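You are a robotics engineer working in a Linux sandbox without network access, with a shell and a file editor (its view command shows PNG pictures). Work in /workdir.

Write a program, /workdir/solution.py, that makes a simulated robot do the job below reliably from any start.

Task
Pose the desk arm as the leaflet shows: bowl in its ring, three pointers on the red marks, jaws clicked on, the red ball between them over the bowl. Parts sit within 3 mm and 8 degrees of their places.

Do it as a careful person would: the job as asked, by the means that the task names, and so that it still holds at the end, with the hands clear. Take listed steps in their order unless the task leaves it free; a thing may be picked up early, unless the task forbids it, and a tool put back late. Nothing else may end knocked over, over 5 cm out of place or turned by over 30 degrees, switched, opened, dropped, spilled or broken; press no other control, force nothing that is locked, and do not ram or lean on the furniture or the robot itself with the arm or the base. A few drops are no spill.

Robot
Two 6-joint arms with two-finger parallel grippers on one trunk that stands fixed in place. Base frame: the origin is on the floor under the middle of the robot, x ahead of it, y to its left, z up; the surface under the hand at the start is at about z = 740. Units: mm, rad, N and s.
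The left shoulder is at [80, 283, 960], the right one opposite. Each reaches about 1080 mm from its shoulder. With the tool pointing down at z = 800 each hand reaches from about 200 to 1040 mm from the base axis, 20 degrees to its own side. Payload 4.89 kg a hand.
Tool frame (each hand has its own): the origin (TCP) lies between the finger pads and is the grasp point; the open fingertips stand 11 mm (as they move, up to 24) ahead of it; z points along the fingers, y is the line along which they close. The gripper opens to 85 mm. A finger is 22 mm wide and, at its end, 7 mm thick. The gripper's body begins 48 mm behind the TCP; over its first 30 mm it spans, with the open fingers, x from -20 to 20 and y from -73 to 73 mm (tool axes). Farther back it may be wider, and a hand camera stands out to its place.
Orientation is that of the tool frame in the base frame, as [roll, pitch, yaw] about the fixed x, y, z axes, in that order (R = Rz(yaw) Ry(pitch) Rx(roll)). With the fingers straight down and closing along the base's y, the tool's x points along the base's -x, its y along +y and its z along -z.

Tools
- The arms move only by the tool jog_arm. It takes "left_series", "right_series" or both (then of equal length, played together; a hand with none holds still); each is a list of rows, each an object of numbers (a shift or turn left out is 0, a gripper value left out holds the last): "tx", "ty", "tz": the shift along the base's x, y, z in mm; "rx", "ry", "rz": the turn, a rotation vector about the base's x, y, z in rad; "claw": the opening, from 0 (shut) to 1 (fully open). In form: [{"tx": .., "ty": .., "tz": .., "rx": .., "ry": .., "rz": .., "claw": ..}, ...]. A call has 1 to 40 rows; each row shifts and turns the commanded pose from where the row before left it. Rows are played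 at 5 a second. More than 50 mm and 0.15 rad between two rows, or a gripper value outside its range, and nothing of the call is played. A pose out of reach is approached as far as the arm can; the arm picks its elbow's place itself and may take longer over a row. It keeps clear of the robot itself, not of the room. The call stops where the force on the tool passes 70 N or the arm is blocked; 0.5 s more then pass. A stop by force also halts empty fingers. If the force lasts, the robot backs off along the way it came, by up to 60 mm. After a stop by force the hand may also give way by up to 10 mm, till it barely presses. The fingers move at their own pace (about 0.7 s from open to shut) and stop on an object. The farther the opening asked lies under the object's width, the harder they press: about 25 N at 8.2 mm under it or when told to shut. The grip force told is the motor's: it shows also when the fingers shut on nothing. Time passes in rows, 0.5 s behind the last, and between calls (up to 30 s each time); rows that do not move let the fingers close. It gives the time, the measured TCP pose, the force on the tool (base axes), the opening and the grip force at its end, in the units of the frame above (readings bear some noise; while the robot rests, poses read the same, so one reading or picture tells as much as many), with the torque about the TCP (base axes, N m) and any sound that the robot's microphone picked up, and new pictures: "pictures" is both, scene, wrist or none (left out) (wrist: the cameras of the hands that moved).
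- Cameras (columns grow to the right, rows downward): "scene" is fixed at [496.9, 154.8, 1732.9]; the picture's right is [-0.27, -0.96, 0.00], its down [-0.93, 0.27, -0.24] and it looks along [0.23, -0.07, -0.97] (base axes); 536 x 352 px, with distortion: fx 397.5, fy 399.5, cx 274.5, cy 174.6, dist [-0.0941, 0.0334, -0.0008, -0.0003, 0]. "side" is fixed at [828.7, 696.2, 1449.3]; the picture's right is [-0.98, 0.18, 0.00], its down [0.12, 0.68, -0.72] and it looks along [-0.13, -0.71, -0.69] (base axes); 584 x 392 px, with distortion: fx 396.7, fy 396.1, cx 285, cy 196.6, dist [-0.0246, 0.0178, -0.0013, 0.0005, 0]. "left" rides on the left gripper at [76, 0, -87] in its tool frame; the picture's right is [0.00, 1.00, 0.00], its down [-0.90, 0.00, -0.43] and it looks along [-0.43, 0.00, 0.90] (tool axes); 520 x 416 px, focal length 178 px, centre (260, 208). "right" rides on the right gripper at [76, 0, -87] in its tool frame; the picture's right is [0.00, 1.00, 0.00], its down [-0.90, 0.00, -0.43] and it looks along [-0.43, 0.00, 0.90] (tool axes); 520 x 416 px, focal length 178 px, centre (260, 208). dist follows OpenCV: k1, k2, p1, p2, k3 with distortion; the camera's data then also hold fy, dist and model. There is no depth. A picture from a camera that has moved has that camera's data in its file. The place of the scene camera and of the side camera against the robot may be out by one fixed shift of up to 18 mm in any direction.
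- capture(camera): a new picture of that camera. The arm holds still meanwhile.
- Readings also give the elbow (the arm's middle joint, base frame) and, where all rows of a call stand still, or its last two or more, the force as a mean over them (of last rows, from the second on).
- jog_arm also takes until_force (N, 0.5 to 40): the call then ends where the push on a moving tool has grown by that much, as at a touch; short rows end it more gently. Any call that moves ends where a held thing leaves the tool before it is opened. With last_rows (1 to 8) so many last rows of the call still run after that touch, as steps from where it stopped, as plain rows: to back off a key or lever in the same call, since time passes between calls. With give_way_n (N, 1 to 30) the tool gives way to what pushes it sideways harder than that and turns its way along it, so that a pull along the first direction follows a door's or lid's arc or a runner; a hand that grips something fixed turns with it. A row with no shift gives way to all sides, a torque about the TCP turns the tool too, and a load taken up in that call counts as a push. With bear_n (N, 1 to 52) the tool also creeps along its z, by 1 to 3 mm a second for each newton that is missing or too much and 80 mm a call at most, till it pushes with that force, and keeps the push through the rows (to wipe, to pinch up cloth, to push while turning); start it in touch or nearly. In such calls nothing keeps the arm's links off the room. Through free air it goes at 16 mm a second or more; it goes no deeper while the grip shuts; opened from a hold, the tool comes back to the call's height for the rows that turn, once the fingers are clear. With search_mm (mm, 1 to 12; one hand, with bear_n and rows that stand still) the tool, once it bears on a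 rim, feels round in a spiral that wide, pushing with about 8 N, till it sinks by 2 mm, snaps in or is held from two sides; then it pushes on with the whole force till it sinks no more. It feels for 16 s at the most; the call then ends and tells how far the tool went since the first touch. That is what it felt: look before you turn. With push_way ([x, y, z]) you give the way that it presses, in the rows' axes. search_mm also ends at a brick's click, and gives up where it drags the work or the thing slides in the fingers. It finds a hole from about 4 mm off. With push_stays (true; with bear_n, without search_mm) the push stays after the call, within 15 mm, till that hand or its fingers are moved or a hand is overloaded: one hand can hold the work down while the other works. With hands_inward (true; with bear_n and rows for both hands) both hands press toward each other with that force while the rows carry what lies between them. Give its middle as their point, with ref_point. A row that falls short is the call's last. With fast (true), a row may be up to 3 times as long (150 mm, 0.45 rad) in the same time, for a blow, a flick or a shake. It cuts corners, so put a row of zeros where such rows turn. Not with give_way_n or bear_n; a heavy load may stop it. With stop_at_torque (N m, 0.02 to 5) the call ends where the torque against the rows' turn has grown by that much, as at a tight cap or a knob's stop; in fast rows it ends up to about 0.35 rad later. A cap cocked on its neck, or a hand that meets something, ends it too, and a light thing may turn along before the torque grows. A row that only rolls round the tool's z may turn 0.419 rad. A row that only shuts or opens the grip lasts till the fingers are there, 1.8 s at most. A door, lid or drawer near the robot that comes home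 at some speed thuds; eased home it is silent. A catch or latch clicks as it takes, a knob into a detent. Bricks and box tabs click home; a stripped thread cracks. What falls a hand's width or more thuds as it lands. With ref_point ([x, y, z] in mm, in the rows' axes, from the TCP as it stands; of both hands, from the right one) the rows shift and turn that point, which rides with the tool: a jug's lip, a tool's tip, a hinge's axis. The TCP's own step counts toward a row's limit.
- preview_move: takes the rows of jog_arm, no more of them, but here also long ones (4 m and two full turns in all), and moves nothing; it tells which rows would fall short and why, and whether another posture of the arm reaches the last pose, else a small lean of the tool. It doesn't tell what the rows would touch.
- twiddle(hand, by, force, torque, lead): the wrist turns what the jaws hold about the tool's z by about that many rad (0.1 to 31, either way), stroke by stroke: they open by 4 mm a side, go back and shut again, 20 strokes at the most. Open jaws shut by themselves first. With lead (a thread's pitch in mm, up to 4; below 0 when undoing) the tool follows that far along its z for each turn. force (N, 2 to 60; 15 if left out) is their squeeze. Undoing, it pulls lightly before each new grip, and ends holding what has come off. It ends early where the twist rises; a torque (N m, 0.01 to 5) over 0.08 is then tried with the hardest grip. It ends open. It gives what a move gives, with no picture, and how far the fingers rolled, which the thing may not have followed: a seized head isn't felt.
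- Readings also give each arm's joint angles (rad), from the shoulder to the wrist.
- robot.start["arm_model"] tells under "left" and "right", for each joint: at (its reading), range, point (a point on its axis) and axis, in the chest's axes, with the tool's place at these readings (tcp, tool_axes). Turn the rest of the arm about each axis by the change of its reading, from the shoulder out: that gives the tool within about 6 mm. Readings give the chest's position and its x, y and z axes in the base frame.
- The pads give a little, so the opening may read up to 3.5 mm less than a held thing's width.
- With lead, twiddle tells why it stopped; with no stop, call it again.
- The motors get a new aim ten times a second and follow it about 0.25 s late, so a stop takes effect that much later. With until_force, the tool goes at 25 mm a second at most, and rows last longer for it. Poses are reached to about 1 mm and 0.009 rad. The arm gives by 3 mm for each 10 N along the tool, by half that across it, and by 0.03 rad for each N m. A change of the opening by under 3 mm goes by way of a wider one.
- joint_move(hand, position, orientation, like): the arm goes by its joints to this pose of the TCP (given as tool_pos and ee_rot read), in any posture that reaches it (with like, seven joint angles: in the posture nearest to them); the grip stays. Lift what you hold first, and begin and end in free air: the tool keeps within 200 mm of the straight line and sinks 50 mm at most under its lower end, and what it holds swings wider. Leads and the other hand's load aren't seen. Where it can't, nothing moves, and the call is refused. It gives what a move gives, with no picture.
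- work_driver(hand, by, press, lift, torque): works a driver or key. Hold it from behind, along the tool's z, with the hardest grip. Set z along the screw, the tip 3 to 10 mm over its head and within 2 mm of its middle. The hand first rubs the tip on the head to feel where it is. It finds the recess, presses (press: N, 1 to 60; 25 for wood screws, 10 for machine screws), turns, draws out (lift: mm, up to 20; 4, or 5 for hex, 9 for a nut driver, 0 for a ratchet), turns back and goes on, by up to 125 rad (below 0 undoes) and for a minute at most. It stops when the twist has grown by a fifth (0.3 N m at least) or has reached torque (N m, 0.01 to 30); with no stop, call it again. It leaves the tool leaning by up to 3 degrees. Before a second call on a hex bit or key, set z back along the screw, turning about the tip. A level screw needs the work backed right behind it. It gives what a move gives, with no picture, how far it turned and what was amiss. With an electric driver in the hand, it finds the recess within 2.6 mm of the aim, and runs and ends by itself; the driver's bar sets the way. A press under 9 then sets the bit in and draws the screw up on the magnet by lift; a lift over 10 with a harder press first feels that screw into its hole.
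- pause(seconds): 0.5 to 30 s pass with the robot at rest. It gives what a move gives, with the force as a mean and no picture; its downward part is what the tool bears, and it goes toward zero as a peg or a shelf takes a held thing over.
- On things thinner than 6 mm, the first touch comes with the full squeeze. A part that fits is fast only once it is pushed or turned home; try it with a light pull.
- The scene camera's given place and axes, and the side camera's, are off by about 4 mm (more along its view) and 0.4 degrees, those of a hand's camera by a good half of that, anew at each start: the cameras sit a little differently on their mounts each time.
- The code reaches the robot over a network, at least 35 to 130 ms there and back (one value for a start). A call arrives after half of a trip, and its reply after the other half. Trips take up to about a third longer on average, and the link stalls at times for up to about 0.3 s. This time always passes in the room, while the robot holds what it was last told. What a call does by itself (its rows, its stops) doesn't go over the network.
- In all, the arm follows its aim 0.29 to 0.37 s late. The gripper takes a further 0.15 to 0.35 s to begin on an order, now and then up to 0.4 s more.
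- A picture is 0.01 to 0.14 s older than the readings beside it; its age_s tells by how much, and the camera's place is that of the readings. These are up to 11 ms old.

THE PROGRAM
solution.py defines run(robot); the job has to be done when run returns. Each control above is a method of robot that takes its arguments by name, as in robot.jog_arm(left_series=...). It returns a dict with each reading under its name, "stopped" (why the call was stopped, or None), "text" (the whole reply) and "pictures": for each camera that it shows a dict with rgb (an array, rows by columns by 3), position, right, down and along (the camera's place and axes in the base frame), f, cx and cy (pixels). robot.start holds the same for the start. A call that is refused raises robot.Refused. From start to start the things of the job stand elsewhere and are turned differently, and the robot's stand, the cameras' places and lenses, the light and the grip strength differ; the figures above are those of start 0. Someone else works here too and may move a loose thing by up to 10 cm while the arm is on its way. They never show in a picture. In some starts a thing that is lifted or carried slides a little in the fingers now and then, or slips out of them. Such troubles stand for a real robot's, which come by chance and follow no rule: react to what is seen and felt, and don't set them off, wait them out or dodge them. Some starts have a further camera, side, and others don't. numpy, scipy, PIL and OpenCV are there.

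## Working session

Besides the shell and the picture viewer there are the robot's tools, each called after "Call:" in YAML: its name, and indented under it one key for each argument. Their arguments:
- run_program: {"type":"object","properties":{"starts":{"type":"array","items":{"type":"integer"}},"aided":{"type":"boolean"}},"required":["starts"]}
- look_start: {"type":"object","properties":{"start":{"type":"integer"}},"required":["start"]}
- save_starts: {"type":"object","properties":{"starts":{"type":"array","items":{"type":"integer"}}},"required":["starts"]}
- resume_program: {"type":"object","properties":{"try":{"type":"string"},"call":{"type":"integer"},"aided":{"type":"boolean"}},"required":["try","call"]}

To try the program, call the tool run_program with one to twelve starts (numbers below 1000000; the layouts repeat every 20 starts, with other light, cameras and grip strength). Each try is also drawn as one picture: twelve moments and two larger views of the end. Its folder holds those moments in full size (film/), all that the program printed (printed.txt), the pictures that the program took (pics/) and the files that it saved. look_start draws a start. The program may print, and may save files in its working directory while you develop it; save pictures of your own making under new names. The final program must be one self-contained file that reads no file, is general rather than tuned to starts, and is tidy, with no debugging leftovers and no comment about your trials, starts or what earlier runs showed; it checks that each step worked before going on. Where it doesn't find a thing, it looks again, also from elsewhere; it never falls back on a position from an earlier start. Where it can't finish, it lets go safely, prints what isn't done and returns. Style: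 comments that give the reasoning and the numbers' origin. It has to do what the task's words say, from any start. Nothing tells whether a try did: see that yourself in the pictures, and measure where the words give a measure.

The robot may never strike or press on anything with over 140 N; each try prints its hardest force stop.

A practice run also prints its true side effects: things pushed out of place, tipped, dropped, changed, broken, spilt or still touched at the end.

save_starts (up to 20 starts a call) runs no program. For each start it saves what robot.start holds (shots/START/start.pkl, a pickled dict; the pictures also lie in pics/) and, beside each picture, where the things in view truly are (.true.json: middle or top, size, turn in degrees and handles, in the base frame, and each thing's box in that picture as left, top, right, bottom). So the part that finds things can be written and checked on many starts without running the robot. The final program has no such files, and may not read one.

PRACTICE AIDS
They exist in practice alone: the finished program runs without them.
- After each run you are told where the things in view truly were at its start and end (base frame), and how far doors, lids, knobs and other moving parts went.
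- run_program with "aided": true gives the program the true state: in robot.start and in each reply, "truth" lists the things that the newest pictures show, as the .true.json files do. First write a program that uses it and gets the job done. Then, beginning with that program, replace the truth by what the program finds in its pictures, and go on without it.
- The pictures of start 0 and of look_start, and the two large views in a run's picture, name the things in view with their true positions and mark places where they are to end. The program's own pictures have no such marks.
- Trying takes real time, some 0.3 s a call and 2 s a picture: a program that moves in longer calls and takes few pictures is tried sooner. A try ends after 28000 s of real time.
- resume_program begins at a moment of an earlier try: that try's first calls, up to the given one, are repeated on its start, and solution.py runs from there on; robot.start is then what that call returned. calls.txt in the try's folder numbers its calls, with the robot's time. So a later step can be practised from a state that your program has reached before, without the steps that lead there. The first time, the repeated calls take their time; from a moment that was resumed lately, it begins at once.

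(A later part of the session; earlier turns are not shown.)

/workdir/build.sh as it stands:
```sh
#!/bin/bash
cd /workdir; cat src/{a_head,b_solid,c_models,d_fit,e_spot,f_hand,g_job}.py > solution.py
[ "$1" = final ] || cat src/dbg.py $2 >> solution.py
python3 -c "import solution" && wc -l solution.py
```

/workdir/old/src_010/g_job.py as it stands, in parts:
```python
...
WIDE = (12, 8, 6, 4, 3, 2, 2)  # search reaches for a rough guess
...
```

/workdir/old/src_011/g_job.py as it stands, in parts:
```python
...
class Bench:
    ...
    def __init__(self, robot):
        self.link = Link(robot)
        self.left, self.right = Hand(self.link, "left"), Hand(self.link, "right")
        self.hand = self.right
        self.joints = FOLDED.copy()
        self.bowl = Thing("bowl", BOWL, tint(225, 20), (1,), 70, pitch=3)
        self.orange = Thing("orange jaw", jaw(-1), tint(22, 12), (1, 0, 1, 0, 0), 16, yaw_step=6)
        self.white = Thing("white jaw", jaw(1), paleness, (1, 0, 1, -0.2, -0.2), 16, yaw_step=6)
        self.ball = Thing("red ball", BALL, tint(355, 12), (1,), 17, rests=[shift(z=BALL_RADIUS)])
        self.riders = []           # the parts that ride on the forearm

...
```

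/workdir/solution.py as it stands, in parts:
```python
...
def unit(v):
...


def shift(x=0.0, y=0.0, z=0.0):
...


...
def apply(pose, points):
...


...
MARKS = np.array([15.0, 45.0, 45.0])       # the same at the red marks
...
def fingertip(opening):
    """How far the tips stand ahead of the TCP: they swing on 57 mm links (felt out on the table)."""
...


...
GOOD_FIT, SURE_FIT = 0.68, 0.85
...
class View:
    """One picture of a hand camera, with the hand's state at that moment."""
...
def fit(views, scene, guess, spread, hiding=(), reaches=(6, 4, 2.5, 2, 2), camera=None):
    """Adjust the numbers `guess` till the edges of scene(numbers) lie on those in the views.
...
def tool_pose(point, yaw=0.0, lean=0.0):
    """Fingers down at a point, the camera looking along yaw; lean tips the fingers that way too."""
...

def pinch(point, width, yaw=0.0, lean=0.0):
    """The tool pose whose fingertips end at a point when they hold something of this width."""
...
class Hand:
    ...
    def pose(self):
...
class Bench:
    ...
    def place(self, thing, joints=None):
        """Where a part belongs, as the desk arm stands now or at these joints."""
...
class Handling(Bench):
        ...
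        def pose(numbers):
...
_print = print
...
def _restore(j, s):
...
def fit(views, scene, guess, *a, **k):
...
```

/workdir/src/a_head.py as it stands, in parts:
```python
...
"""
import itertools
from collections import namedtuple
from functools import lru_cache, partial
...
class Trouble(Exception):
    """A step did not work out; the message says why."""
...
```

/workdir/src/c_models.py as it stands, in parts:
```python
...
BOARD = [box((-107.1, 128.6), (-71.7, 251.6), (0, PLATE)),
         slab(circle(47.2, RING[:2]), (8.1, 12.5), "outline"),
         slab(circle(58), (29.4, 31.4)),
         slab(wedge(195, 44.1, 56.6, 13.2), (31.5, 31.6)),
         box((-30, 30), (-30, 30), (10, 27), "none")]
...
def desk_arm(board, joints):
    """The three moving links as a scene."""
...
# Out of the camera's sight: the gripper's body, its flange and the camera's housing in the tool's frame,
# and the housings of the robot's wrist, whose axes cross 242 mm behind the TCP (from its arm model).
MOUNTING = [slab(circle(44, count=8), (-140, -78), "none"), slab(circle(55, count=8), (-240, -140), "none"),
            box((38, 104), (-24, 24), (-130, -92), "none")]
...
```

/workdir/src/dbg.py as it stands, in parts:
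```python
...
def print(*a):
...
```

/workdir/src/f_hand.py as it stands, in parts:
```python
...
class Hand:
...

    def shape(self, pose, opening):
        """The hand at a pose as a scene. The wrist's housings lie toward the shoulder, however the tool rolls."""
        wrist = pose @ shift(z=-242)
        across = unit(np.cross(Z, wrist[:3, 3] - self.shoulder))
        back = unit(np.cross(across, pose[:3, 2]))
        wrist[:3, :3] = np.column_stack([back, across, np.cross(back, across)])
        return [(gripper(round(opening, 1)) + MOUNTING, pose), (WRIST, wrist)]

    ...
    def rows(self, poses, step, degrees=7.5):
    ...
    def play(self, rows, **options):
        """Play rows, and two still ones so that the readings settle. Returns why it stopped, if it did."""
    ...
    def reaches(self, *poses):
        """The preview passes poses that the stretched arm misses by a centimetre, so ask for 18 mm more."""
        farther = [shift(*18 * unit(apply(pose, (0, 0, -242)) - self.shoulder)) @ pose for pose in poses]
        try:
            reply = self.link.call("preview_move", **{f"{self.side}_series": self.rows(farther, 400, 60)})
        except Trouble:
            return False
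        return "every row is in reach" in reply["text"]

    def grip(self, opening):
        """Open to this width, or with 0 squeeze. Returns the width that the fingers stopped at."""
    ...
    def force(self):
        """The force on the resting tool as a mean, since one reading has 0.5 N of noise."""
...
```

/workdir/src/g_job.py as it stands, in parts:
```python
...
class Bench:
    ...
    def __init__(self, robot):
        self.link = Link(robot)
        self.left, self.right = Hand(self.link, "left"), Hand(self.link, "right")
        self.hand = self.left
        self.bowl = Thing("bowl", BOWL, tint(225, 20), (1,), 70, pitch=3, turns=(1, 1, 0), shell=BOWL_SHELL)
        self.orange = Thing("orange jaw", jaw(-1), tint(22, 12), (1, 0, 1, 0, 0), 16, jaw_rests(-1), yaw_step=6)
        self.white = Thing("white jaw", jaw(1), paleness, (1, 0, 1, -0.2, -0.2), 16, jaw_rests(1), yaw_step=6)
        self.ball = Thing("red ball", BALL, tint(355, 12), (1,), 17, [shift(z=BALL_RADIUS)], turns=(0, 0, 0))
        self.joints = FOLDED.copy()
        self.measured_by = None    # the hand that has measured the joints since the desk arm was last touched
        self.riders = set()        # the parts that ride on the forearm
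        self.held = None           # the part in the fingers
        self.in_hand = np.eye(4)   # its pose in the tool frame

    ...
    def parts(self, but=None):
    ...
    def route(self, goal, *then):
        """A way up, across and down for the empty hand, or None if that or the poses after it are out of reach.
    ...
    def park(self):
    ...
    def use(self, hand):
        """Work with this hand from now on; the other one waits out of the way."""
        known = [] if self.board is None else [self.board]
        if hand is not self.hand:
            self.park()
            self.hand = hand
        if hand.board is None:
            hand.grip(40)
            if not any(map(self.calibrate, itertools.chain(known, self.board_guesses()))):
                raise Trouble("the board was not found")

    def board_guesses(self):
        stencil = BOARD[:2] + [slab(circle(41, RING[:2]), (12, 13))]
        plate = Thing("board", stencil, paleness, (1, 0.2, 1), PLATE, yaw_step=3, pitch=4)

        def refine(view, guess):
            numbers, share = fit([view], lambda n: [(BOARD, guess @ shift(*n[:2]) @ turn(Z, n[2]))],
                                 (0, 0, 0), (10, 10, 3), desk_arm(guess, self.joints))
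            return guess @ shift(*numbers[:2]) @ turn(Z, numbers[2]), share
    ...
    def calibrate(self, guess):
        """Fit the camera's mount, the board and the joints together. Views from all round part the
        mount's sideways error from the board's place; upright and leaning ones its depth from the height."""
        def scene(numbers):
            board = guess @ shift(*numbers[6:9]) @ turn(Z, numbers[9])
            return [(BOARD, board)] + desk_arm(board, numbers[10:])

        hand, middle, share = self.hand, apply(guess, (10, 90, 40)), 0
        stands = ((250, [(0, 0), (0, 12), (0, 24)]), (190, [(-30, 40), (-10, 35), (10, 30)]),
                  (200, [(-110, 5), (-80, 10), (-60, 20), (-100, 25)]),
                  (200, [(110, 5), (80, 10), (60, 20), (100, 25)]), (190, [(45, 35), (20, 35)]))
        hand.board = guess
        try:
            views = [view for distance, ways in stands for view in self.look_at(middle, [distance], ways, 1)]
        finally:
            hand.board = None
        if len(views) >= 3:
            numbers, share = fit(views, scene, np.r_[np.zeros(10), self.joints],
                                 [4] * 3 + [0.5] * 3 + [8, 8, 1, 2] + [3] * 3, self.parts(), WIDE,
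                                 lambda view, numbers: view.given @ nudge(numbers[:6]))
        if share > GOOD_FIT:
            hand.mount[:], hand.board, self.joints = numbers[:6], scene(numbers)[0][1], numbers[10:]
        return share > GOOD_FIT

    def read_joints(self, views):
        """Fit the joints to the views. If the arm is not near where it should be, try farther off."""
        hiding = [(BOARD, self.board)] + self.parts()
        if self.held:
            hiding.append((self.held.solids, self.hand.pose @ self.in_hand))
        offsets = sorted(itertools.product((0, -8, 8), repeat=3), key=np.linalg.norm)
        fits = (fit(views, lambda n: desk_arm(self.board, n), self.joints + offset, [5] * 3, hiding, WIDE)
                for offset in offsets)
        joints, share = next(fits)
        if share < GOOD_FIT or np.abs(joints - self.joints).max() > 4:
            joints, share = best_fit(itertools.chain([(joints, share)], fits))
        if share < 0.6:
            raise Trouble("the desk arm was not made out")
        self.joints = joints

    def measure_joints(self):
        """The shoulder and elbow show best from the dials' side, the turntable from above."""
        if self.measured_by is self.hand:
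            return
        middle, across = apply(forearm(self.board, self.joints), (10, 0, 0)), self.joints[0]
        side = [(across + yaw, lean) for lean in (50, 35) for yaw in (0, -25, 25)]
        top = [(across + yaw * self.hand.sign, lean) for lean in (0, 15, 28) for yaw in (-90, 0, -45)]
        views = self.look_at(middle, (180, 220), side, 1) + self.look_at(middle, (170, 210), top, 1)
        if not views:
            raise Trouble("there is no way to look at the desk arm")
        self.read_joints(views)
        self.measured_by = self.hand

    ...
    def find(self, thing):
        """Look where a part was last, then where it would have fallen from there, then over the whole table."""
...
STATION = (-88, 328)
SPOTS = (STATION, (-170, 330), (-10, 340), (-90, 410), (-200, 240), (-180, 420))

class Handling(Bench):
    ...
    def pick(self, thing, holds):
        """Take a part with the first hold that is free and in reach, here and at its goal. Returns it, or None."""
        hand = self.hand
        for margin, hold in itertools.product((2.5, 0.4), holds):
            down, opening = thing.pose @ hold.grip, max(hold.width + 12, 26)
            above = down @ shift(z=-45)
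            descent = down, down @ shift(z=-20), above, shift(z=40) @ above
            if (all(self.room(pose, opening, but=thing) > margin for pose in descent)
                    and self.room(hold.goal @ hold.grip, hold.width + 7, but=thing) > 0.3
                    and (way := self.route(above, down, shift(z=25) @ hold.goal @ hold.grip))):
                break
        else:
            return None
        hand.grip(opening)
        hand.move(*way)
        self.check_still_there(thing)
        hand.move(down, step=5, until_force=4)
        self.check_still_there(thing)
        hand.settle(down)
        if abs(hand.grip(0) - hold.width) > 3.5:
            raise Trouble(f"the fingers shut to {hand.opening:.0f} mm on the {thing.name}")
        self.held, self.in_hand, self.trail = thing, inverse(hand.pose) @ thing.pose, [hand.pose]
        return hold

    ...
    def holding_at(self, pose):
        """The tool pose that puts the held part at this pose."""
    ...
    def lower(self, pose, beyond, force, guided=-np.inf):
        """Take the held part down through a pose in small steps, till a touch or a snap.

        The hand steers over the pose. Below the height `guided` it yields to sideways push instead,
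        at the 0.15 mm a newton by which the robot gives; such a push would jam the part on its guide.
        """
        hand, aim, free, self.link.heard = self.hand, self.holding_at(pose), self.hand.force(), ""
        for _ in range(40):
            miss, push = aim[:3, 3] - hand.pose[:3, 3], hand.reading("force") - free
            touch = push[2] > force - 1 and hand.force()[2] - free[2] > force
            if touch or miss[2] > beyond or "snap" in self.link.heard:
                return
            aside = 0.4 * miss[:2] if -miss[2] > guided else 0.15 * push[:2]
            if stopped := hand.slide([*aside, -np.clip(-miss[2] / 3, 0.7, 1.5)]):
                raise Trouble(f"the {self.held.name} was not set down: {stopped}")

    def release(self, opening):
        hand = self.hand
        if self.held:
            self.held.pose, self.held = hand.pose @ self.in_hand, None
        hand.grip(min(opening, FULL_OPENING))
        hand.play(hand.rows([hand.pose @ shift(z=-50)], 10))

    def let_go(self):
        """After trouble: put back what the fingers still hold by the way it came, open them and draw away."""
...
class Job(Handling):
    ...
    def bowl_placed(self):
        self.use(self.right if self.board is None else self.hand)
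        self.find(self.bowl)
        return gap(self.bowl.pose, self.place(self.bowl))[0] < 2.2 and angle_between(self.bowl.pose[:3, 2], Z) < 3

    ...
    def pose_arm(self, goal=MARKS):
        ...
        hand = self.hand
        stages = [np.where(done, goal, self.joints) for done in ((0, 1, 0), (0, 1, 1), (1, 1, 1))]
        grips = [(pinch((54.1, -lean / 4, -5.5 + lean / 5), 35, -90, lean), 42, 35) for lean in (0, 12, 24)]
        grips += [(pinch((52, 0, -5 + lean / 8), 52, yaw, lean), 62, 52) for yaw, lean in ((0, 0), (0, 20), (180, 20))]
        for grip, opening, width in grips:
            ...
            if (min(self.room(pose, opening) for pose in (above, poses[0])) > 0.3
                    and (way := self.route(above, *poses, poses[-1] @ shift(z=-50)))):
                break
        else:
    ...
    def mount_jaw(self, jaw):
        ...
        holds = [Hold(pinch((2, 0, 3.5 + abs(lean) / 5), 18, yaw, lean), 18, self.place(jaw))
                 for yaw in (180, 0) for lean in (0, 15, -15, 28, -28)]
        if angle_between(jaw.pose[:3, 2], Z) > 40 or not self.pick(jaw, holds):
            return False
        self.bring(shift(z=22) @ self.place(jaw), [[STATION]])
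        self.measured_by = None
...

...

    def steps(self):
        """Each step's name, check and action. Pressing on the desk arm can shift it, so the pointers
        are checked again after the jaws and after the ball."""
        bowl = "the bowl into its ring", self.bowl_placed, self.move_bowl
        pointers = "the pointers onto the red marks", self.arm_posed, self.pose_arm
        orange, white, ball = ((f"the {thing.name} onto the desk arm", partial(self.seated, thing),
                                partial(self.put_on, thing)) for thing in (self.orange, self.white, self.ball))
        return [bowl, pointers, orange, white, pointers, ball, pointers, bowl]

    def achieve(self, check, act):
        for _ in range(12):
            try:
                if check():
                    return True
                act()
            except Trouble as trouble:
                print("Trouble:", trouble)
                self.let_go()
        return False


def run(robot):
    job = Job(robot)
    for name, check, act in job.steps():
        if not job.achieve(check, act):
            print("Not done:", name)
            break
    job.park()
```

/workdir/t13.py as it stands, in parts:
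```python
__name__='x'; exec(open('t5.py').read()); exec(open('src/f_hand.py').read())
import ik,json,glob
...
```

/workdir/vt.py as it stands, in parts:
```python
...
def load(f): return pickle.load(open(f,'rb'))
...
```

View /workdir/v/a.png

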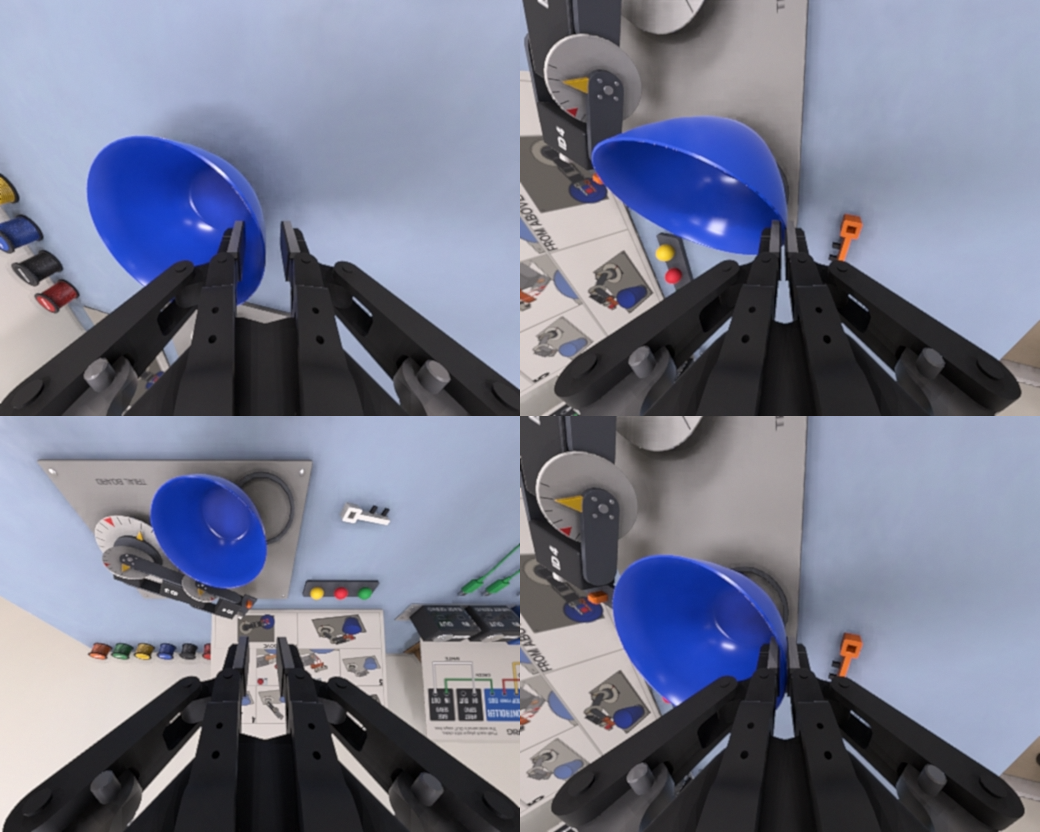

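```bash
cd /workdir; python3 - <<'E'
p='src/g_job.py'; s=open(p).read()
def rep(a,b):
    global s
    assert s.count(a)==1,(s.count(a),a)
    s=s.replace(a,b)
rep('''        self.hand = self.left
        self.bowl''','''        self.hand = self.right
        self.bowl''')
rep('''        known = [] if self.board is None else [self.board]
        if hand is not self.hand:
            self.park()
            self.hand = hand
        if hand.board is None:
            hand.grip(40)
            if not any(map(self.calibrate, itertools.chain(known, self.board_guesses()))):
                raise Trouble("the board was not found")
''','''        if hand is not self.hand:
            self.park()
            self.hand = hand

    def surveyed(self):
        return self.left.board is not None and self.right.board is not None

    def survey(self):
        """Find the board with one more hand. Both do it first, while the board is bare and the desk arm low."""
        known = [] if self.left.board is None else [self.left.board]
        self.use(self.right if known else self.left)
        self.hand.grip(40)
        if not any(map(self.calibrate, itertools.chain(known, self.board_guesses()))):
            raise Trouble("the board was not found")
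''')
rep('''        self.use(self.right if self.board is None else self.hand)
        self.find(self.bowl)''','''        self.find(self.bowl)''')
rep("[8, 8, 1, 2] + [3] * 3, self.parts(), WIDE,","[8, 8, 1, 2] + [3] * 3, (), WIDE,")
a=s.index('    def steps(self):')
s=s[:a]+'''    def steps(self):
        """Each step's name, check and action. Pressing on the desk arm can shift it, so the pointers
        are checked again after the jaws and after the ball."""
        def mounting(thing):
            return partial(self.seated, thing), partial(self.put_on, thing)

        bowl, pointers = (self.bowl_placed, self.move_bowl), (self.arm_posed, self.pose_arm)
        return [("find the board", self.surveyed, self.survey),
                ("set the bowl into its ring", *bowl),
                ("turn the pointers to the red marks", *pointers),
                ("click the orange jaw on", *mounting(self.orange)),
                ("click the white jaw on", *mounting(self.white)),
                ("check the pointers with the jaws on", *pointers),
                ("lay the red ball between the jaws", *mounting(self.ball)),
                ("check the pointers with the ball on", *pointers),
                ("check the bowl", *bowl)]

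    def achieve(self, check, act):
        """Act till the check holds. Each round looks anew, so it also mends what has slipped or been moved."""
        for _ in range(12):
            try:
                if check():
                    return True
                act()
            except Trouble as trouble:
                print("Trouble:", trouble)
                with contextlib.suppress(Trouble):
                    self.let_go()
        return False


def run(robot):
    job = Job(robot)
    steps = job.steps()
    while steps and job.achieve(*steps[0][1:]):
        del steps[0]
    for name, _, _ in steps:
        print("Not done:", name)
    try:
        job.park()
    except Trouble as trouble:
        print("Not done: draw the hand away;", trouble)
'''
open(p,'w').write(s)
p='src/a_head.py'; s=open(p).read()
rep("import itertools\n","import contextlib\nimport itertools\n")
open(p,'w').write(s)
E
./build.sh; grep -E "STATE|bring" runs/013_start10/log.txt | tail -32
```

```text
1321 solution.py
[44 t80] bring  
[44 t80] STATE check_hold 
[46 t82] STATE check_hold 
[62 t105] STATE bowl_placed 
[68 t116] STATE arm_posed 
[92 t163] STATE pose_arm 
[141 t240] STATE arm_posed 
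[147 t249] STATE pose_arm 
[166 t279] STATE arm_posed 
[172 t288] STATE seated orange jaw
[181 t307] STATE put_on orange jaw
[193 t327] STATE bring 
[195 t332] bring  
[195 t332] STATE check_hold 
[212 t357] STATE seated orange jaw
[224 t377] STATE seated white jaw
[233 t395] STATE put_on white jaw
[245 t417] STATE bring 
[247 t422] bring  
[247 t422] STATE check_hold 
[267 t452] STATE seated white jaw
[279 t472] STATE arm_posed 
[279 t472] STATE pose_arm 
[302 t509] STATE arm_posed 
[308 t521] STATE seated red ball
[317 t535] STATE put_on red ball
[329 t555] STATE bring 
[331 t561] bring  
[331 t561] STATE check_hold 
[341 t576] STATE seated red ball
[353 t596] STATE arm_posed 
[353 t596] STATE bowl_placed 
```

Call:
run_program:
  starts: [11,1,12,14]
  aided: true

```text
start 11: the program ran to its end; ended at 772 s after 493 calls; force stops 0; side effects: none; picture: runs/014_start11/film.png
truly, at the start (base frame, mm): target bowl middle [820.0, -425.0, 778.0], turned -81.0 degrees; red trial ball middle [915.0, 155.0, 758.0], turned 90.0 degrees; orange jaw middle [652.0, 40.0, 748.0], turned 115.0 degrees; white jaw middle [765.0, 137.0, 748.0], turned 110.0 degrees; arm turntable middle [814.0, -204.0, 794.0], turned to -30.0 degrees (shut -60.0, open 75.0); green bus lead middle [803.0, 451.0, 743.0]; upper arm link middle [851.0, -141.0, 810.0], turned to -0.0 degrees (shut -5.0, open 100.0); green trial ball middle [915.0, 205.0, 758.0], turned 90.0 degrees; green bus plug middle [904.0, 424.0, 747.0], turned -90.0 degrees; green bus plug middle [904.0, 476.0, 747.0], turned -90.0 degrees; yellow trial ball middle [915.0, 105.0, 758.0], turned 90.0 degrees; white bus lead middle [803.0, 581.0, 743.0]; forearm link middle [892.0, -71.0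, 809.0], turned to 0.0 degrees (shut -20.0, open 90.0)
truly, at the end (base frame, mm): target bowl middle [764.0, -12.0, 786.0], turned -119.0 degrees; red trial ball middle [763.0, -13.0, 890.0], turned 105.0 degrees; orange jaw middle [751.0, -35.0, 882.0], turned 135.0 degrees; white jaw middle [785.0, -27.0, 882.0], turned 135.0 degrees
truly, parts that move: arm turntable turns from -60 (shut) to 75 (open) degrees: -30 at the start, -30.2 to 16.9 on the way, 15 at the end; upper arm link turns from -5 (shut) to 100 (open) degrees: -0 at the start, -0.1 to 46.2 on the way, 45.1 at the end; forearm link turns from -20 (shut) to 90 (open) degrees: 0 at the start, -2.1 to 45.1 on the way, 44.9 at the end
[65] Trouble: the right hand ended 54 mm from its aim: stopped in row 29 (right hand): the held thing left the tool
[493] real 561 cpu 72 pics 104

start 1: the program ran to its end; ended at 814 s after 376 calls; force stops 0; side effects: none; picture: runs/014_start1/film.png
truly, at the start (base frame, mm): target bowl middle [812.0, -354.0, 778.0], turned 159.0 degrees; red trial ball middle [915.0, 205.0, 758.0], turned 90.0 degrees; orange jaw middle [722.0, 201.0, 748.0], turned 109.0 degrees; white jaw middle [846.0, 198.0, 748.0], turned 137.0 degrees; arm turntable middle [814.0, -155.0, 794.0], turned to -30.0 degrees (shut -60.0, open 75.0); upper arm link middle [851.0, -91.0, 810.0], turned to -0.0 degrees (shut -5.0, open 100.0); forearm link middle [892.0, -21.0, 809.0], turned to 0.0 degrees (shut -20.0, open 90.0); green bus lead middle [803.0, 500.0, 743.0]; green trial ball middle [915.0, 255.0, 758.0], turned 90.0 degrees; green bus plug middle [904.0, 474.0, 747.0], turned -90.0 degrees; yellow trial ball middle [915.0, 155.0, 758.0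], turned 90.0 degrees
truly, at the end (base frame, mm): target bowl middle [764.0, 37.0, 786.0], turned 159.0 degrees; red trial ball middle [915.0, 205.0, 758.0], turned 90.0 degrees; orange jaw middle [748.0, -13.0, 915.0], turned 139.0 degrees; white jaw middle [781.0, -3.0, 915.0], turned 139.0 degrees
truly, parts that move: arm turntable turns from -60 (shut) to 75 (open) degrees: -30 at the start, -30.3 to 18.8 on the way, 18.8 at the end; upper arm link turns from -5 (shut) to 100 (open) degrees: -0 at the start, -0.1 to 61.4 on the way, 61.4 at the end; forearm link turns from -20 (shut) to 90 (open) degrees: 0 at the start, -1.8 to 52.9 on the way, 52.9 at the end
[284] Trouble: the desk arm was not made out
[293] Trouble: the desk arm was not made out
[302] Trouble: the desk arm was not made out
[311] Trouble: the desk arm was not made out
[320] Trouble: the desk arm was not made out
[329] Trouble: the desk arm was not made out
[338] Trouble: the desk arm was not made out
[347] Trouble: the desk arm was not made out
[356] Trouble: the desk arm was not made out
[365] Trouble: the desk arm was not made out
[374] Trouble: the desk arm was not made out
[374] Not done: click the white jaw on
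[374] Not done: check the pointers with the jaws on
[374] Not done: lay the red ball between the jaws
[374] Not done: check the pointers with the ball on
[374] Not done: check the bowl
[376] real 790 cpu 323 pics 81

start 12: the program ran to its end; ended at 700 s after 437 calls; force stops 0; side effects: none; picture: runs/014_start12/film.png
truly, at the start (base frame, mm): target bowl middle [694.0, -457.0, 778.0], turned 85.0 degrees; red trial ball middle [865.0, 155.0, 758.0], turned 90.0 degrees; orange jaw middle [587.0, 41.0, 748.0], turned 107.0 degrees; white jaw middle [794.0, 131.0, 748.0], turned 124.0 degrees; arm turntable middle [764.0, -205.0, 794.0], turned to -30.0 degrees (shut -60.0, open 75.0); upper arm link middle [801.0, -141.0, 810.0], turned to -0.0 degrees (shut -5.0, open 100.0); forearm link middle [842.0, -71.0, 809.0], turned to 0.0 degrees (shut -20.0, open 90.0); white bus lead middle [753.0, 580.0, 743.0]
truly, at the end (base frame, mm): target bowl middle [714.0, -12.0, 786.0], turned 89.0 degrees; red trial ball middle [713.0, -13.0, 889.0], turned 106.0 degrees; orange jaw middle [701.0, -36.0, 881.0], turned 135.0 degrees; white jaw middle [735.0, -27.0, 881.0], turned 136.0 degrees
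truly, parts that move: arm turntable turns from -60 (shut) to 75 (open) degrees: -30 at the start, -30.2 to 15.6 on the way, 14.9 at the end; upper arm link turns from -5 (shut) to 100 (open) degrees: -0 at the start, -0.1 to 45.7 on the way, 45.1 at the end; forearm link turns from -20 (shut) to 90 (open) degrees: 0 at the start, -1.1 to 46.5 on the way, 45.6 at the end
[437] real 516 cpu 70 pics 103

start 14: the program ran to its end; ended at 769 s after 443 calls; force stops 0; side effects: none; picture: runs/014_start14/film.png
truly, at the start (base frame, mm): target bowl middle [733.0, -291.0, 778.0], turned -9.0 degrees; red trial ball middle [715.0, 205.0, 758.0], turned 90.0 degrees; orange jaw middle [447.0, 129.0, 748.0], turned 104.0 degrees; white jaw middle [584.0, 174.0, 748.0], turned 120.0 degrees; arm turntable middle [614.0, -155.0, 794.0], turned to -30.0 degrees (shut -60.0, open 75.0); upper arm link middle [651.0, -91.0, 810.0], turned to -0.0 degrees (shut -5.0, open 100.0); forearm link middle [692.0, -21.0, 809.0], turned to 0.0 degrees (shut -20.0, open 90.0); green trial ball middle [715.0, 255.0, 758.0], turned 90.0 degrees; yellow trial ball middle [715.0, 155.0, 758.0], turned 90.0 degrees; green bus lead middle [603.0, 500.0, 743.0]; green bus plug middle [704.0, 474.0, 747.0], turned -90.0 degrees; green bus plug middle [704.0, 526.0, 747.0], turned -90.0 degrees
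truly, at the end (base frame, mm): target bowl middle [565.0, 37.0, 786.0], turned -12.0 degrees; red trial ball middle [563.0, 37.0, 888.0], turned 103.0 degrees; orange jaw middle [551.0, 14.0, 881.0], turned 135.0 degrees; white jaw middle [585.0, 22.0, 881.0], turned 135.0 degrees; green bus lead middle [603.0, 500.0, 743.0]; white bus lead middle [603.0, 630.0, 743.0]
truly, parts that move: arm turntable turns from -60 (shut) to 75 (open) degrees: -30 at the start, -30 to 15.6 on the way, 15.1 at the end; upper arm link turns from -5 (shut) to 100 (open) degrees: -0 at the start, -0.1 to 45.5 on the way, 45.2 at the end; forearm link turns from -20 (shut) to 90 (open) degrees: 0 at the start, -2.1 to 46.2 on the way, 45.8 at the end
[63] Trouble: the bowl does not sit right in the fingers
[443] real 532 cpu 68 pics 97
```

```bash
cd /workdir; grep -n "put_on white" runs/014_start1/log.txt; awk '/STATE put_on white/{f=1} f{print; n++} n>48{exit}' runs/014_start1/log.txt | cut -c1-200; sed -n 262,286p runs/014_start1/calls.txt
```

```text
100:[245 t371] STATE put_on white jaw
124:[275 t417] put_on white jaw  
[245 t371] STATE put_on white jaw
[249 t380]   fit check_still_there [56] [-0.06  0.12  0.04  0.    0.01  0.01] 0.95 
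[251 t383]   fit check_still_there [57] [-0.07  0.26  0.2   0.05  0.01 -0.2 ] 0.95 
[256 t390] pick white jaw  [-1.92  0.05 27.74] rpy [179.6  -0.1   0. ] op 18.2
[256 t390] STATE bring 
[258 t395] bring  
[258 t395] STATE check_hold 
[259 t395]   fit check_hold [58] [  1.86  -0.23   2.02  -0.1  -16.21  -0.03] 0.86 
[259 t395] check_hold  [-3.27 -0.16 28.75] rpy [179.5 -16.3   0. ] op 18.2
[262 t400]        [ 0.46  0.13 14.18] [-0.82  0.02 -0.51]
[263 t402]        [ 0.29 -0.13 13.18] [ 0.65  0.44 -0.8 ]
[264 t403]        [ 0.08 -1.32 11.38] [ 0.   0.  -0.2]
[265 t404]        [-0.13 -0.63  9.28] [-0.07  0.12 -0.  ]
[266 t405]        [ 0.23 -0.11  8.08] [ 0.   0.  -0.7]
[267 t407]        [ 0.52 -0.19  7.18] [-0.57 -0.57 -0.6 ]
[268 t408]        [-0.11 -0.63  5.08] [-0.13 -0.07  0.6 ]
[269 t409]        [-0.03 -0.75  4.18] [-0.44 -0.09  0.1 ]
[270 t410]        [-0.06 -0.53  2.78] [-0.37 -0.21  0.8 ]
[271 t412]        [-0.43 -0.01  1.78] [ 1.06 -1.75  1.01]
[272 t413]        [-0.51 -0.3   1.28] [ 2.27 -0.01  1.51]
[273 t414]     jog_arm None ['heard: snap']
[273 t414]        [ 0.08 -0.47 -0.02] [ 1.46 -0.31  2.01]
[273 t414] lower  [ 0.43  0.2  -0.02] F [-0.1  1.5  2. ]
[275 t417]     jog_arm None ['left hand out of reach, approached as far as the arm can: row 3 (row 3: joint 3 at its end (1 is at the shoulder); short by 9.0 mm and 0.0 rad)']
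[275 t417] put_on white jaw  
[275 t417] STATE seated white jaw
[284 t429]   fit read_joints [59, 60] [14.33 44.68 48.5 ] 0.28 [18.8, 61.4, 52.9]
[284 t429]   fit read_joints [59, 60] [16.57 45.51 37.83] 0.34 [18.8, 61.4, 52.9]
[284 t429]   fit read_joints [59, 60] [15.83 41.67 46.82] 0.29 [18.8, 61.4, 52.9]
[284 t429]   fit read_joints [59, 60] [17.98 36.89 36.29] 0.32 [18.8, 61.4, 52.9]
[284 t429]   fit read_joints [59, 60] [14.8  55.01 51.22] 0.32 [18.8, 61.4, 52.9]
[284 t429]   fit read_joints [59, 60] [ 4.96 47.03 54.47] 0.24 [18.8, 61.4, 52.9]
[284 t429]   fit read_joints [59, 60] [22.72 44.09 47.84] 0.26 [18.8, 61.4, 52.9]
[284 t429]   fit read_joints [59, 60] [16.76 36.77 35.71] 0.28 [18.8, 61.4, 52.9]
[284 t429]   fit read_joints [59, 60] [15.82 36.96 53.96] 0.34 [18.8, 61.4, 52.9]
[284 t429]   fit read_joints [59, 60] [16.73 55.57 41.43] 0.40 [18.8, 61.4, 52.9]
[284 t429]   fit read_joints [59, 60] [15.43 53.92 56.88] 0.33 [18.8, 61.4, 52.9]
[284 t429]   fit read_joints [59, 60] [ 7.03 47.69 43.49] 0.24 [18.8, 61.4, 52.9]
[284 t429]   fit read_joints [59, 60] [ 5.12 47.56 55.14] 0.24 [18.8, 61.4, 52.9]
[284 t429]   fit read_joints [59, 60] [13.21 38.71 44.14] 0.24 [18.8, 61.4, 52.9]
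[284 t429]   fit read_joints [59, 60] [ 8.54 54.55 47.77] 0.29 [18.8, 61.4, 52.9]
[284 t429]   fit read_joints [59, 60] [23.25 46.47 41.28] 0.26 [18.8, 61.4, 52.9]
[284 t429]   fit read_joints [59, 60] [23.15 43.01 50.4 ] 0.26 [18.8, 61.4, 52.9]
[284 t429]   fit read_joints [59, 60] [22.09 36.9  43.97] 0.23 [18.8, 61.4, 52.9]
[284 t429]   fit read_joints [59, 60] [23.56 55.82 50.53] 0.26 [18.8, 61.4, 52.9]
[284 t429]   fit read_joints [59, 60] [ 8.7  37.66 38.18] 0.21 [18.8, 61.4, 52.9]
[284 t429]   fit read_joints [59, 60] [ 5.27 37.68 54.01] 0.23 [18.8, 61.4, 52.9]
[284 t429]   fit read_joints [59, 60] [ 8.47 54.58 39.51] 0.31 [18.8, 61.4, 52.9]
[284 t429]   fit read_joints [59, 60] [ 7.6  54.29 59.87] 0.31 [18.8, 61.4, 52.9]
262 400.4 s jog_arm
263 401.6 s jog_arm
264 402.9 s jog_arm
265 404.1 s jog_arm
266 405.4 s jog_arm
267 406.7 s jog_arm
268 407.9 s jog_arm
269 409.2 s jog_arm
270 410.4 s jog_arm
271 411.7 s jog_arm
272 412.9 s jog_arm
273 414.2 s jog_arm
274 415.8 s jog_arm
275 417.1 s jog_arm
276 417.4 s preview_move
277 423.1 s jog_arm
278 423.1 s capture
279 423.4 s preview_move
280 423.5 s preview_move
281 423.8 s preview_move
282 423.9 s preview_move
283 428.8 s jog_arm
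284 428.9 s capture
285 454.5 s preview_move
286 459.3 s jog_arm
```

```bash
cd /workdir; grep -c "out of reach" runs/01[34]_*/log.txt; grep -h "out of reach" runs/01[34]_*/log.txt | cut -c1-200; grep -E "^\[.*\] pick " runs/014_start{11,12,1}/log.txt runs/013_start{19,2}/log.txt | cut -c1-140; cat ik.py; python3 - <<'E'
import pickle,numpy as np
s=pickle.load(open('shots/0/start.pkl','rb'))
for j in s['arm_model']['left']['joints'] if 'joints' in s['arm_model']['left'] else [s['arm_model']['left']]: print(j)
E
```

```text
runs/013_start1/log.txt:0
runs/013_start10/log.txt:0
runs/013_start11/log.txt:0
runs/013_start12/log.txt:0
runs/013_start14/log.txt:0
runs/013_start16/log.txt:0
runs/013_start19/log.txt:0
runs/013_start2/log.txt:0
runs/014_start1/log.txt:1
runs/014_start11/log.txt:0
runs/014_start12/log.txt:0
runs/014_start14/log.txt:0
[275 t417]     jog_arm None ['left hand out of reach, approached as far as the arm can: row 3 (row 3: joint 3 at its end (1 is at the shoulder); short by 9.0 mm and 0.0 rad)']
runs/014_start11/log.txt:[63 t96] pick bowl  [  0.1  -42.04  84.59] rpy [179.9 -15.8 -89.9] op 5.1
runs/014_start11/log.txt:[90 t149] pick bowl  [ -0.09 -42.8   84.48] rpy [-179.9  -15.5  -90.1] op 4.3
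runs/014_start11/log.txt:[250 t392] pick orange jaw  NONE
runs/014_start11/log.txt:[262 t416] pick orange jaw  [ 5.84 -0.22 33.77] rpy [179.8  40.1  -0.3] op 18.1
runs/014_start11/log.txt:[297 t471] pick orange jaw  [-2.24 -0.04 27.96] rpy [-179.9   -0.2    0.1] op 18.2
runs/014_start11/log.txt:[357 t562] pick white jaw  [-2.04  0.03 27.64] rpy [-179.9    0.1    0.1] op 18.0
runs/014_start11/log.txt:[456 t716] pick red ball  [ 0.38 -0.19 17.07] rpy [ 179.8   -0.1 -179.9] op 26.0
runs/014_start12/log.txt:[63 t106] pick bowl  [ -0.07 -42.89  83.65] rpy [179.9 -15.3 -90.4] op 3.8
runs/014_start12/log.txt:[194 t316] pick orange jaw  [-1.52 -0.01 28.11] rpy [179.9   0.   -0. ] op 17.8
runs/014_start12/log.txt:[256 t412] pick white jaw  [-2.22 -0.75 27.1 ] rpy [179.9   0.1   0.3] op 18.0
runs/014_start12/log.txt:[364 t582] pick red ball  [ 0.08 -0.02 16.94] rpy [179.8   0.1 179.9] op 26.3
runs/014_start1/log.txt:[62 t99] pick bowl  [  0.16 -42.25  83.97] rpy [179.8 -15.2 -90. ] op 5.0
runs/014_start1/log.txt:[202 t310] pick orange jaw  [-2.85 -0.21 27.49] rpy [-180.    -0.2   -0.1] op 17.8
runs/014_start1/log.txt:[256 t390] pick white jaw  [-1.92  0.05 27.74] rpy [179.6  -0.1   0. ] op 18.2
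runs/013_start19/log.txt:[38 t62] pick bowl  [  0.31 -42.68  84.24] rpy [179.8 -15.6 -90. ] op 5.4
runs/013_start19/log.txt:[198 t289] pick orange jaw  [-2.21 -0.28 27.56] rpy [-179.6   -0.2   -0.1] op 18.4
runs/013_start19/log.txt:[254 t374] pick white jaw  [-1.31  0.8  27.92] rpy [180.    0.   -0.1] op 17.7
runs/013_start19/log.txt:[337 t495] pick red ball  [ 0.36  0.11 16.63] rpy [-179.8   -0.1 -179.8] op 25.8
runs/013_start2/log.txt:[45 t66] pick bowl  [  0.54 -41.93  84.  ] rpy [-179.7  -15.6  -89.9] op 4.0
runs/013_start2/log.txt:[209 t318] pick orange jaw  [-1.17 -0.52 27.83] rpy [-179.8    0.2    0.3] op 17.9
runs/013_start2/log.txt:[266 t409] pick white jaw  [-2.16  0.19 27.03] rpy [179.9   0.1   0.1] op 18.1
runs/013_start2/log.txt:[353 t537] pick red ball  [-0.05  0.05 17.02] rpy [-179.7    0.4 -180. ] op 26.0
import numpy as np,pickle,cv2
M=pickle.load(open('/workdir/shots/0/start.pkl','rb'))['arm_model']
M={s:{k:np.array(v,float) for k,v in M[s].items() if k in('axis','point','at','tcp','tool_axes','range')} for s in('left','right')}
def fk(side,q,full=False):
    m=M[side]; R=np.eye(3); t=np.array([0,0,960.]); pts=[]; axs=[]
    for i in range(7):
        ax=m['axis'][i]; p=m['point'][i]; pts.append(R@p+t); axs.append(R@ax)
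        Ri=cv2.Rodrigues(ax*(q[i]-m['at'][i]))[0]
        t=t+R@(p-Ri@p); R=R@Ri
    P=R@m['tcp']+t; T=R@m['tool_axes'].T
    return (P,T,np.array(pts),np.array(axs)) if full else (P,T)
def ik(side,P,T,q0=None):
    q=np.array(M[side]['at'] if q0 is None else q0,float); lo,hi=M[side]['range'].T
    for it in range(60):
        p,R,pts,axs=fk(side,q,True); e=np.r_[P-p,300*cv2.Rodrigues(T@R.T)[0].ravel()]
        if np.linalg.norm(e)<.1: break
        J=np.vstack([np.cross(axs,p-pts).T,300*axs.T]); J[:,2]=0
        d=J.T@np.linalg.solve(J@J.T+400*np.eye(6),e); q=np.clip(q+d*min(1,.3/np.abs(d).max()),lo,hi)
    return q,np.linalg.norm(e)
{'at': [-0.14591, 0.19687, 0.0, 1.727, 1.92405, 1.57045, -0.14556], 'range': [[-2.96706, 2.96706], [-1.65806, 1.95477], [0.0, 0.0], [0.03491, 2.86234], [-1.15192, 4.76475], [-2.96706, 2.96706], [-3.05433, 3.05433]], 'point': [[60.0, 420.0, 0.0], [80.1, 283.5, 0.0], [80.1, 283.5, 0.0], [143.3, 425.2, 416.8], [507.2, 478.6, 281.2], [525.7, 353.0, 281.2], [624.6, 367.5, 181.2]], 'axis': [[0.0, 0.0, -1.0], [-0.1454, 0.9894, 0.0], [0.0, 0.0, 0.0], [-0.1454, 0.9894, 0.0], [0.1454, -0.9894, 0.0], [0.9894, 0.1454, 0.0001], [-0.0002, 0.0003, 1.0]], 'slides': [False, False, False, False, False, False, False], 'tcp': [624.6, 367.4, 39.2], 'tool_axes': [[-1.0, -0.0002, -0.0002], [-0.0002, 1.0, -0.0003], [0.0002, -0.0003, -1.0]]}
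```

```bash
cd /workdir; cat > t21.py <<'E'
import solution as S, numpy as np, pickle, ik
from solution import *
class R: start=pickle.load(open('shots/0/start.pkl','rb'))
j=Job(R()); j.hand=h=j.left; j.joints=MARKS.copy()
def margin(pose):
    d=unit(apply(pose,(0,0,-242))-h.shoulder); lo,hi=-60,200
    for _ in range(8):
        m=(lo+hi)/2; q,e=ik.ik('left',pose[:3,3]+m*d,pose[:3,:3]); lo,hi=(m,hi) if e<1.5 else (lo,m)
    return round(lo), round(np.linalg.norm(apply(pose,(0,0,-242))-h.shoulder))
for b in ((815,-205),(815,-155),(815,-105),(765,-205)):
    h.board=shift(*b,740)
    for th in (j.orange,j.white):
        S._print(b,th.name,[(lean,[margin(j.place(th)@pinch((2,0,3.5),18,180,lean)@shift(z=-z)) for z in (0,25,50)]) for lean in (0,15,-15)])
    S._print(b,'ball',[margin(j.place(j.ball)@tool_pose((0,0,0),-90)@shift(z=7-fingertip(26)-z)) for z in (0,25,50)])
E
python3 t21.py
```

```text
(815, -205) orange jaw [(0, [(61, 863), (55, 868), (48, 875)]), (15, [(115, 811), (114, 812), (112, 814)]), (-15, [(5, 913), (-6, 923), (-17, 934)])]
(815, -205) white jaw [(0, [(36, 887), (30, 893), (23, 899)]), (15, [(89, 837), (87, 838), (85, 840)]), (-15, [(-17, 937), (-29, 946), (-40, 957)])]
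(815, -205) ball [(76, 847), (70, 853), (63, 860)]
(815, -155) orange jaw [(0, [(87, 836), (81, 842), (73, 849)]), (15, [(139, 787), (137, 788), (135, 791)]), (-15, [(34, 885), (23, 894), (11, 905)])]
(815, -155) white jaw [(0, [(62, 862), (55, 868), (48, 874)]), (15, [(112, 814), (110, 816), (108, 818)]), (-15, [(10, 909), (-1, 919), (-12, 929)])]
(815, -155) ball [(100, 823), (94, 829), (86, 836)]
(815, -105) orange jaw [(0, [(112, 812), (105, 818), (97, 825)]), (15, [(160, 765), (158, 767), (155, 770)]), (-15, [(61, 858), (51, 867), (39, 878)])]
(815, -105) white jaw [(0, [(84, 839), (78, 845), (70, 852)]), (15, [(132, 794), (129, 796), (126, 799)]), (-15, [(35, 884), (25, 893), (14, 903)])]
(815, -105) ball [(123, 801), (116, 807), (108, 814)]
(765, -205) orange jaw [(0, [(100, 823), (93, 829), (86, 836)]), (15, [(156, 770), (155, 771), (152, 773)]), (-15, [(44, 875), (31, 885), (19, 896)])]
(765, -205) white jaw [(0, [(77, 847), (70, 852), (63, 859)]), (15, [(131, 795), (130, 796), (128, 798)]), (-15, [(21, 897), (10, 907), (-1, 918)])]
(765, -205) ball [(118, 806), (111, 812), (102, 819)]
```

```bash
cd /workdir; cat > ed.py <<'E'
class Ed:
    def __init__(s,p): s.p='/workdir/src/'+p; s.s=open(s.p).read()
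    def rep(s,a,b):
        assert s.s.count(a)==1,(s.s.count(a),a); s.s=s.s.replace(a,b); s.save()
    def between(s,a,b,new):
        assert s.s.count(a)==1,(s.s.count(a),a); i=s.s.index(a); k=s.s.index(b,i); s.s=s.s[:i]+new+s.s[k:]; s.save()
    def save(s): open(s.p,'w').write(s.s)
E
python3 - <<'E'
from ed import Ed
g=Ed('g_job.py')
g.between('    def read_joints(self, views):','    def measure_joints','''    def read_joints(self, views):
        """Fit the joints to the views. If the arm is not near where it should be, search for it link by link."""
        hiding = [(BOARD, self.board)] + self.parts()
        if self.held:
            hiding.append((self.held.solids, self.hand.pose @ self.in_hand))

        def fit_links(count, start):
            return fit(views, lambda n: desk_arm(self.board, n)[:count], start, [5] * 3, hiding, WIDE)

        joints, share = fit_links(3, self.joints)
        if share < GOOD_FIT or np.abs(joints - self.joints).max() > 4:
            found, offsets = self.joints, sorted(range(-48, 49, 8), key=abs)
            for count, joint in enumerate(np.eye(3), 1):
                fits = [fit_links(count, found + offset * joint) for offset in offsets]
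                found, found_share = max(fits, key=lambda result: result[1])
            if found_share > share:
                joints, share = found, found_share
        if share < 0.6:
            raise Trouble("the desk arm was not made out")
        self.joints = joints

''')
g.rep("and (way := self.route(above, down, shift(z=25) @ hold.goal @ hold.grip))):","and (way := self.route(above, down, hold.goal @ hold.grip @ shift(z=-RETREAT)))):")
g.rep('''        hand, aim, free, self.link.heard = self.hand, self.holding_at(pose), self.hand.force(), ""
''','''        hand, aim = self.hand, self.holding_at(pose)
        if not hand.reaches(aim @ shift(z=-RETREAT)):
            raise Trouble(f"the {self.held.name} has swung so far that the hand could not draw back from it")
        free, self.link.heard = hand.force(), ""
''')
g.rep("hand.play(hand.rows([hand.pose @ shift(z=-50)], 10))","hand.play(hand.rows([hand.pose @ shift(z=-RETREAT)], 10))")
g.rep("poses[-1] @ shift(z=-50)))):","poses[-1] @ shift(z=-RETREAT)))):")
g.rep("SPOTS = (STATION,","RETREAT = 50                   # how far the opened hand draws back along its fingers\nSPOTS = (STATION,")
g.rep('''                 for yaw in (180, 0) for lean in (0, 15, -15, 28, -28)]
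''','''                 for yaw in (180, 0) for lean in (0, 15, -15, 28, -28)]
        # The wrist reaches 920 mm. If the jaw swings in the fingers, leaning to make up for it takes up to 70.
        holds.sort(key=lambda hold: max(np.linalg.norm(self.hand.arm(hold.goal @ hold.grip)), 850))
''')
f=Ed('f_hand.py')
f.rep('''    def shape(self, pose, opening):''','''    def arm(self, pose):
        """The line from the shoulder to the wrist, for the tool at this pose."""
        return apply(pose, (0, 0, -WRIST_LENGTH)) - self.shoulder

    def shape(self, pose, opening):''')
f.rep('''        wrist = pose @ shift(z=-242)
        across = unit(np.cross(Z, wrist[:3, 3] - self.shoulder))''','''        wrist = pose @ shift(z=-WRIST_LENGTH)
        across = unit(np.cross(Z, self.arm(pose)))''')
f.rep("shift(*18 * unit(apply(pose, (0, 0, -242)) - self.shoulder)) @ pose","shift(*18 * unit(self.arm(pose))) @ pose")
c=Ed('c_models.py')
c.rep("whose axes cross 242 mm behind the TCP (from its arm model).\n","whose axes cross this far behind the TCP (from its arm model).\nWRIST_LENGTH = 242\n")
E
./build.sh
cat > t22.py <<'E'
import solution as S, numpy as np, pickle, time
from solution import *
class R: start=pickle.load(open('shots/0/start.pkl','rb'))
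def mk(f):
    p=pickle.load(open(f,'rb')); T=np.eye(4); T[:3,:3]=p['R']; T[:3,3]=p['p']; v=View(p,T,p['opening'],p['mount']); v.n=0; return v,p
j=Job(R())
for run,ns,starts in (('014_start1',(59,60),[None]),('014_start1',(61,62),[None,(30,30,70)]),('014_start1',(30,),[(0,20,20)]),('014_start1',(44,45),[(0,20,20),(40,60,20)])):
    vs=[mk(f'runs/{run}/v{n:03d}.pkl') for n in ns]; p=vs[0][1]
    for st in starts:
        S._restore(j,p['state']); t=time.time()
        if st is not None: j.joints=np.array(st,float)
        a=j.joints.copy()
        try: j.read_joints([v for v,_ in vs])
        except Trouble as e: S._print(e)
        S._print(ns,a,j.joints,[p['truth'].get(x,{}).get('now') for x in ('arm turntable', 'upper arm link', 'forearm link')],round(time.time()-t,1))
E
python3 t22.py; tail -14 log.txt
```

```text
1338 solution.py
(59, 60) [15.44 44.8  45.17] [18.85 61.34 52.61] [18.8, 61.4, 52.9] 24.5
(61, 62) [15.44 44.8  45.17] [18.89 61.29 52.62] [18.8, 61.4, 52.9] 23.6
(61, 62) [30. 30. 70.] [18.88 61.3  52.64] [18.8, 61.4, 52.9] 22.8
(30,) [ 0. 20. 20.] [-30.    44.38  44.25] [-29.9, 44.4, 44.1] 12.0
(44, 45) [ 0. 20. 20.] [-5.03 12.92 68.  ] [15.2, 45.0, 45.4] 10.8
the desk arm was not made out
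(44, 45) [40. 60. 20.] [40. 60. 20.] [15.2, 45.0, 45.4] 8.5
[0 t0]   fit fit_links [0, 0] [ 40. 108.  20.] 0.00 
[0 t0]   fit fit_links [0, 0] [40. 60. 20.] 0.00 
[0 t0]   fit fit_links [0, 0] [40. 60. 12.] 0.00 
[0 t0]   fit fit_links [0, 0] [40. 60. 28.] 0.00 
[0 t0]   fit fit_links [0, 0] [40. 60.  4.] 0.00 
[0 t0]   fit fit_links [0, 0] [40. 60. 36.] 0.00 
[0 t0]   fit fit_links [0, 0] [40. 60. -4.] 0.00 
[0 t0]   fit fit_links [0, 0] [40. 60. 44.] 0.00 
[0 t0]   fit fit_links [0, 0] [ 40.  60. -12.] 0.00 
[0 t0]   fit fit_links [0, 0] [40. 60. 52.] 0.00 
[0 t0]   fit fit_links [0, 0] [ 40.  60. -20.] 0.00 
[0 t0]   fit fit_links [0, 0] [40. 60. 60.] 0.00 
[0 t0]   fit fit_links [0, 0] [ 40.  60. -28.] 0.00 
[0 t0]   fit fit_links [0, 0] [40. 60. 68.] 0.00 
```

```bash
cd /workdir; grep -E "read_joints \[[0-9]+, [0-9]+\]|\[4[45]" runs/014_start1/log.txt | head -8 | cut -c1-150; sed -i "s/('014_start1',(59,60),\[None\]),('014_start1',(61,62),\[None,(30,30,70)\]),('014_start1',(30,),\[(0,20,20)\]),('014_start1',(44,45),\[(0,20,20),(40,60,20)\])/('014_start1',(44,45),[(0,20,20)]),/" t22.py; python3 t22.py; tail -13 log.txt
```

```text
[45 t70]   fit calibrate [6, 7, 8, 9, 10] [  0.46   0.14   3.38   0.03  -0.17  -0.02   0.69  -0.72   0.8   -0.23 -30.01   0.24   0.52] 0.96 [-30.0, -0
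[45 t70] calibrate True right [ 815.32 -155.5   740.78] rpy [ 0.   0.  -0.1]
[45 t70] STATE bowl_placed 
[100 t154]   fit read_joints [20, 21] [-29.87   0.05  -0.07] 0.92 [-30.0, -0.0, 0.0]
[146 t224]   fit read_joints [35, 36] [15.33 45.55 45.15] 0.91 [15.2, 45.4, 45.1]
[168 t257]   fit read_joints [39, 40] [15.27 45.12 45.34] 0.92 [15.2, 45.0, 45.4]
[181 t274]   fit read_joints [41, 42] [15.19 45.13 45.41] 0.94 [15.2, 45.0, 45.4]
[190 t292]   fit examine [44, 45] [-0.15 -2.42 -0.21 -0.97 -0.09  0.75] 0.95 
(44, 45) [ 0. 20. 20.] [-5.03 12.92 68.  ] [15.2, 45.0, 45.4] 11.1
[0 t0]   fit fit_links [0, 0] [-1.49 16.85 32.06] 0.21 
[0 t0]   fit fit_links [0, 0] [-3.25  9.39  7.45] 0.34 
[0 t0]   fit fit_links [0, 0] [ 1.22  9.51 20.3 ] 0.11 
[0 t0]   fit fit_links [0, 0] [-1.64  8.48 -0.64] 0.36 
[0 t0]   fit fit_links [0, 0] [-3.62 11.58 36.01] 0.23 
[0 t0]   fit fit_links [0, 0] [-8.11 12.31 -3.28] 0.11 
[0 t0]   fit fit_links [0, 0] [-6.05 14.47 48.32] 0.36 
[0 t0]   fit fit_links [0, 0] [ -2.93  10.58 -11.97] 0.20 
[0 t0]   fit fit_links [0, 0] [-4.25  7.98 52.  ] 0.25 
[0 t0]   fit fit_links [0, 0] [-10.43  12.43 -20.12] 0.13 
[0 t0]   fit fit_links [0, 0] [-4.26  7.99 60.  ] 0.30 
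[0 t0]   fit fit_links [0, 0] [ -3.25  11.24 -27.43] 0.09 
[0 t0]   fit fit_links [0, 0] [-5.03 12.92 68.  ] 0.64 
```

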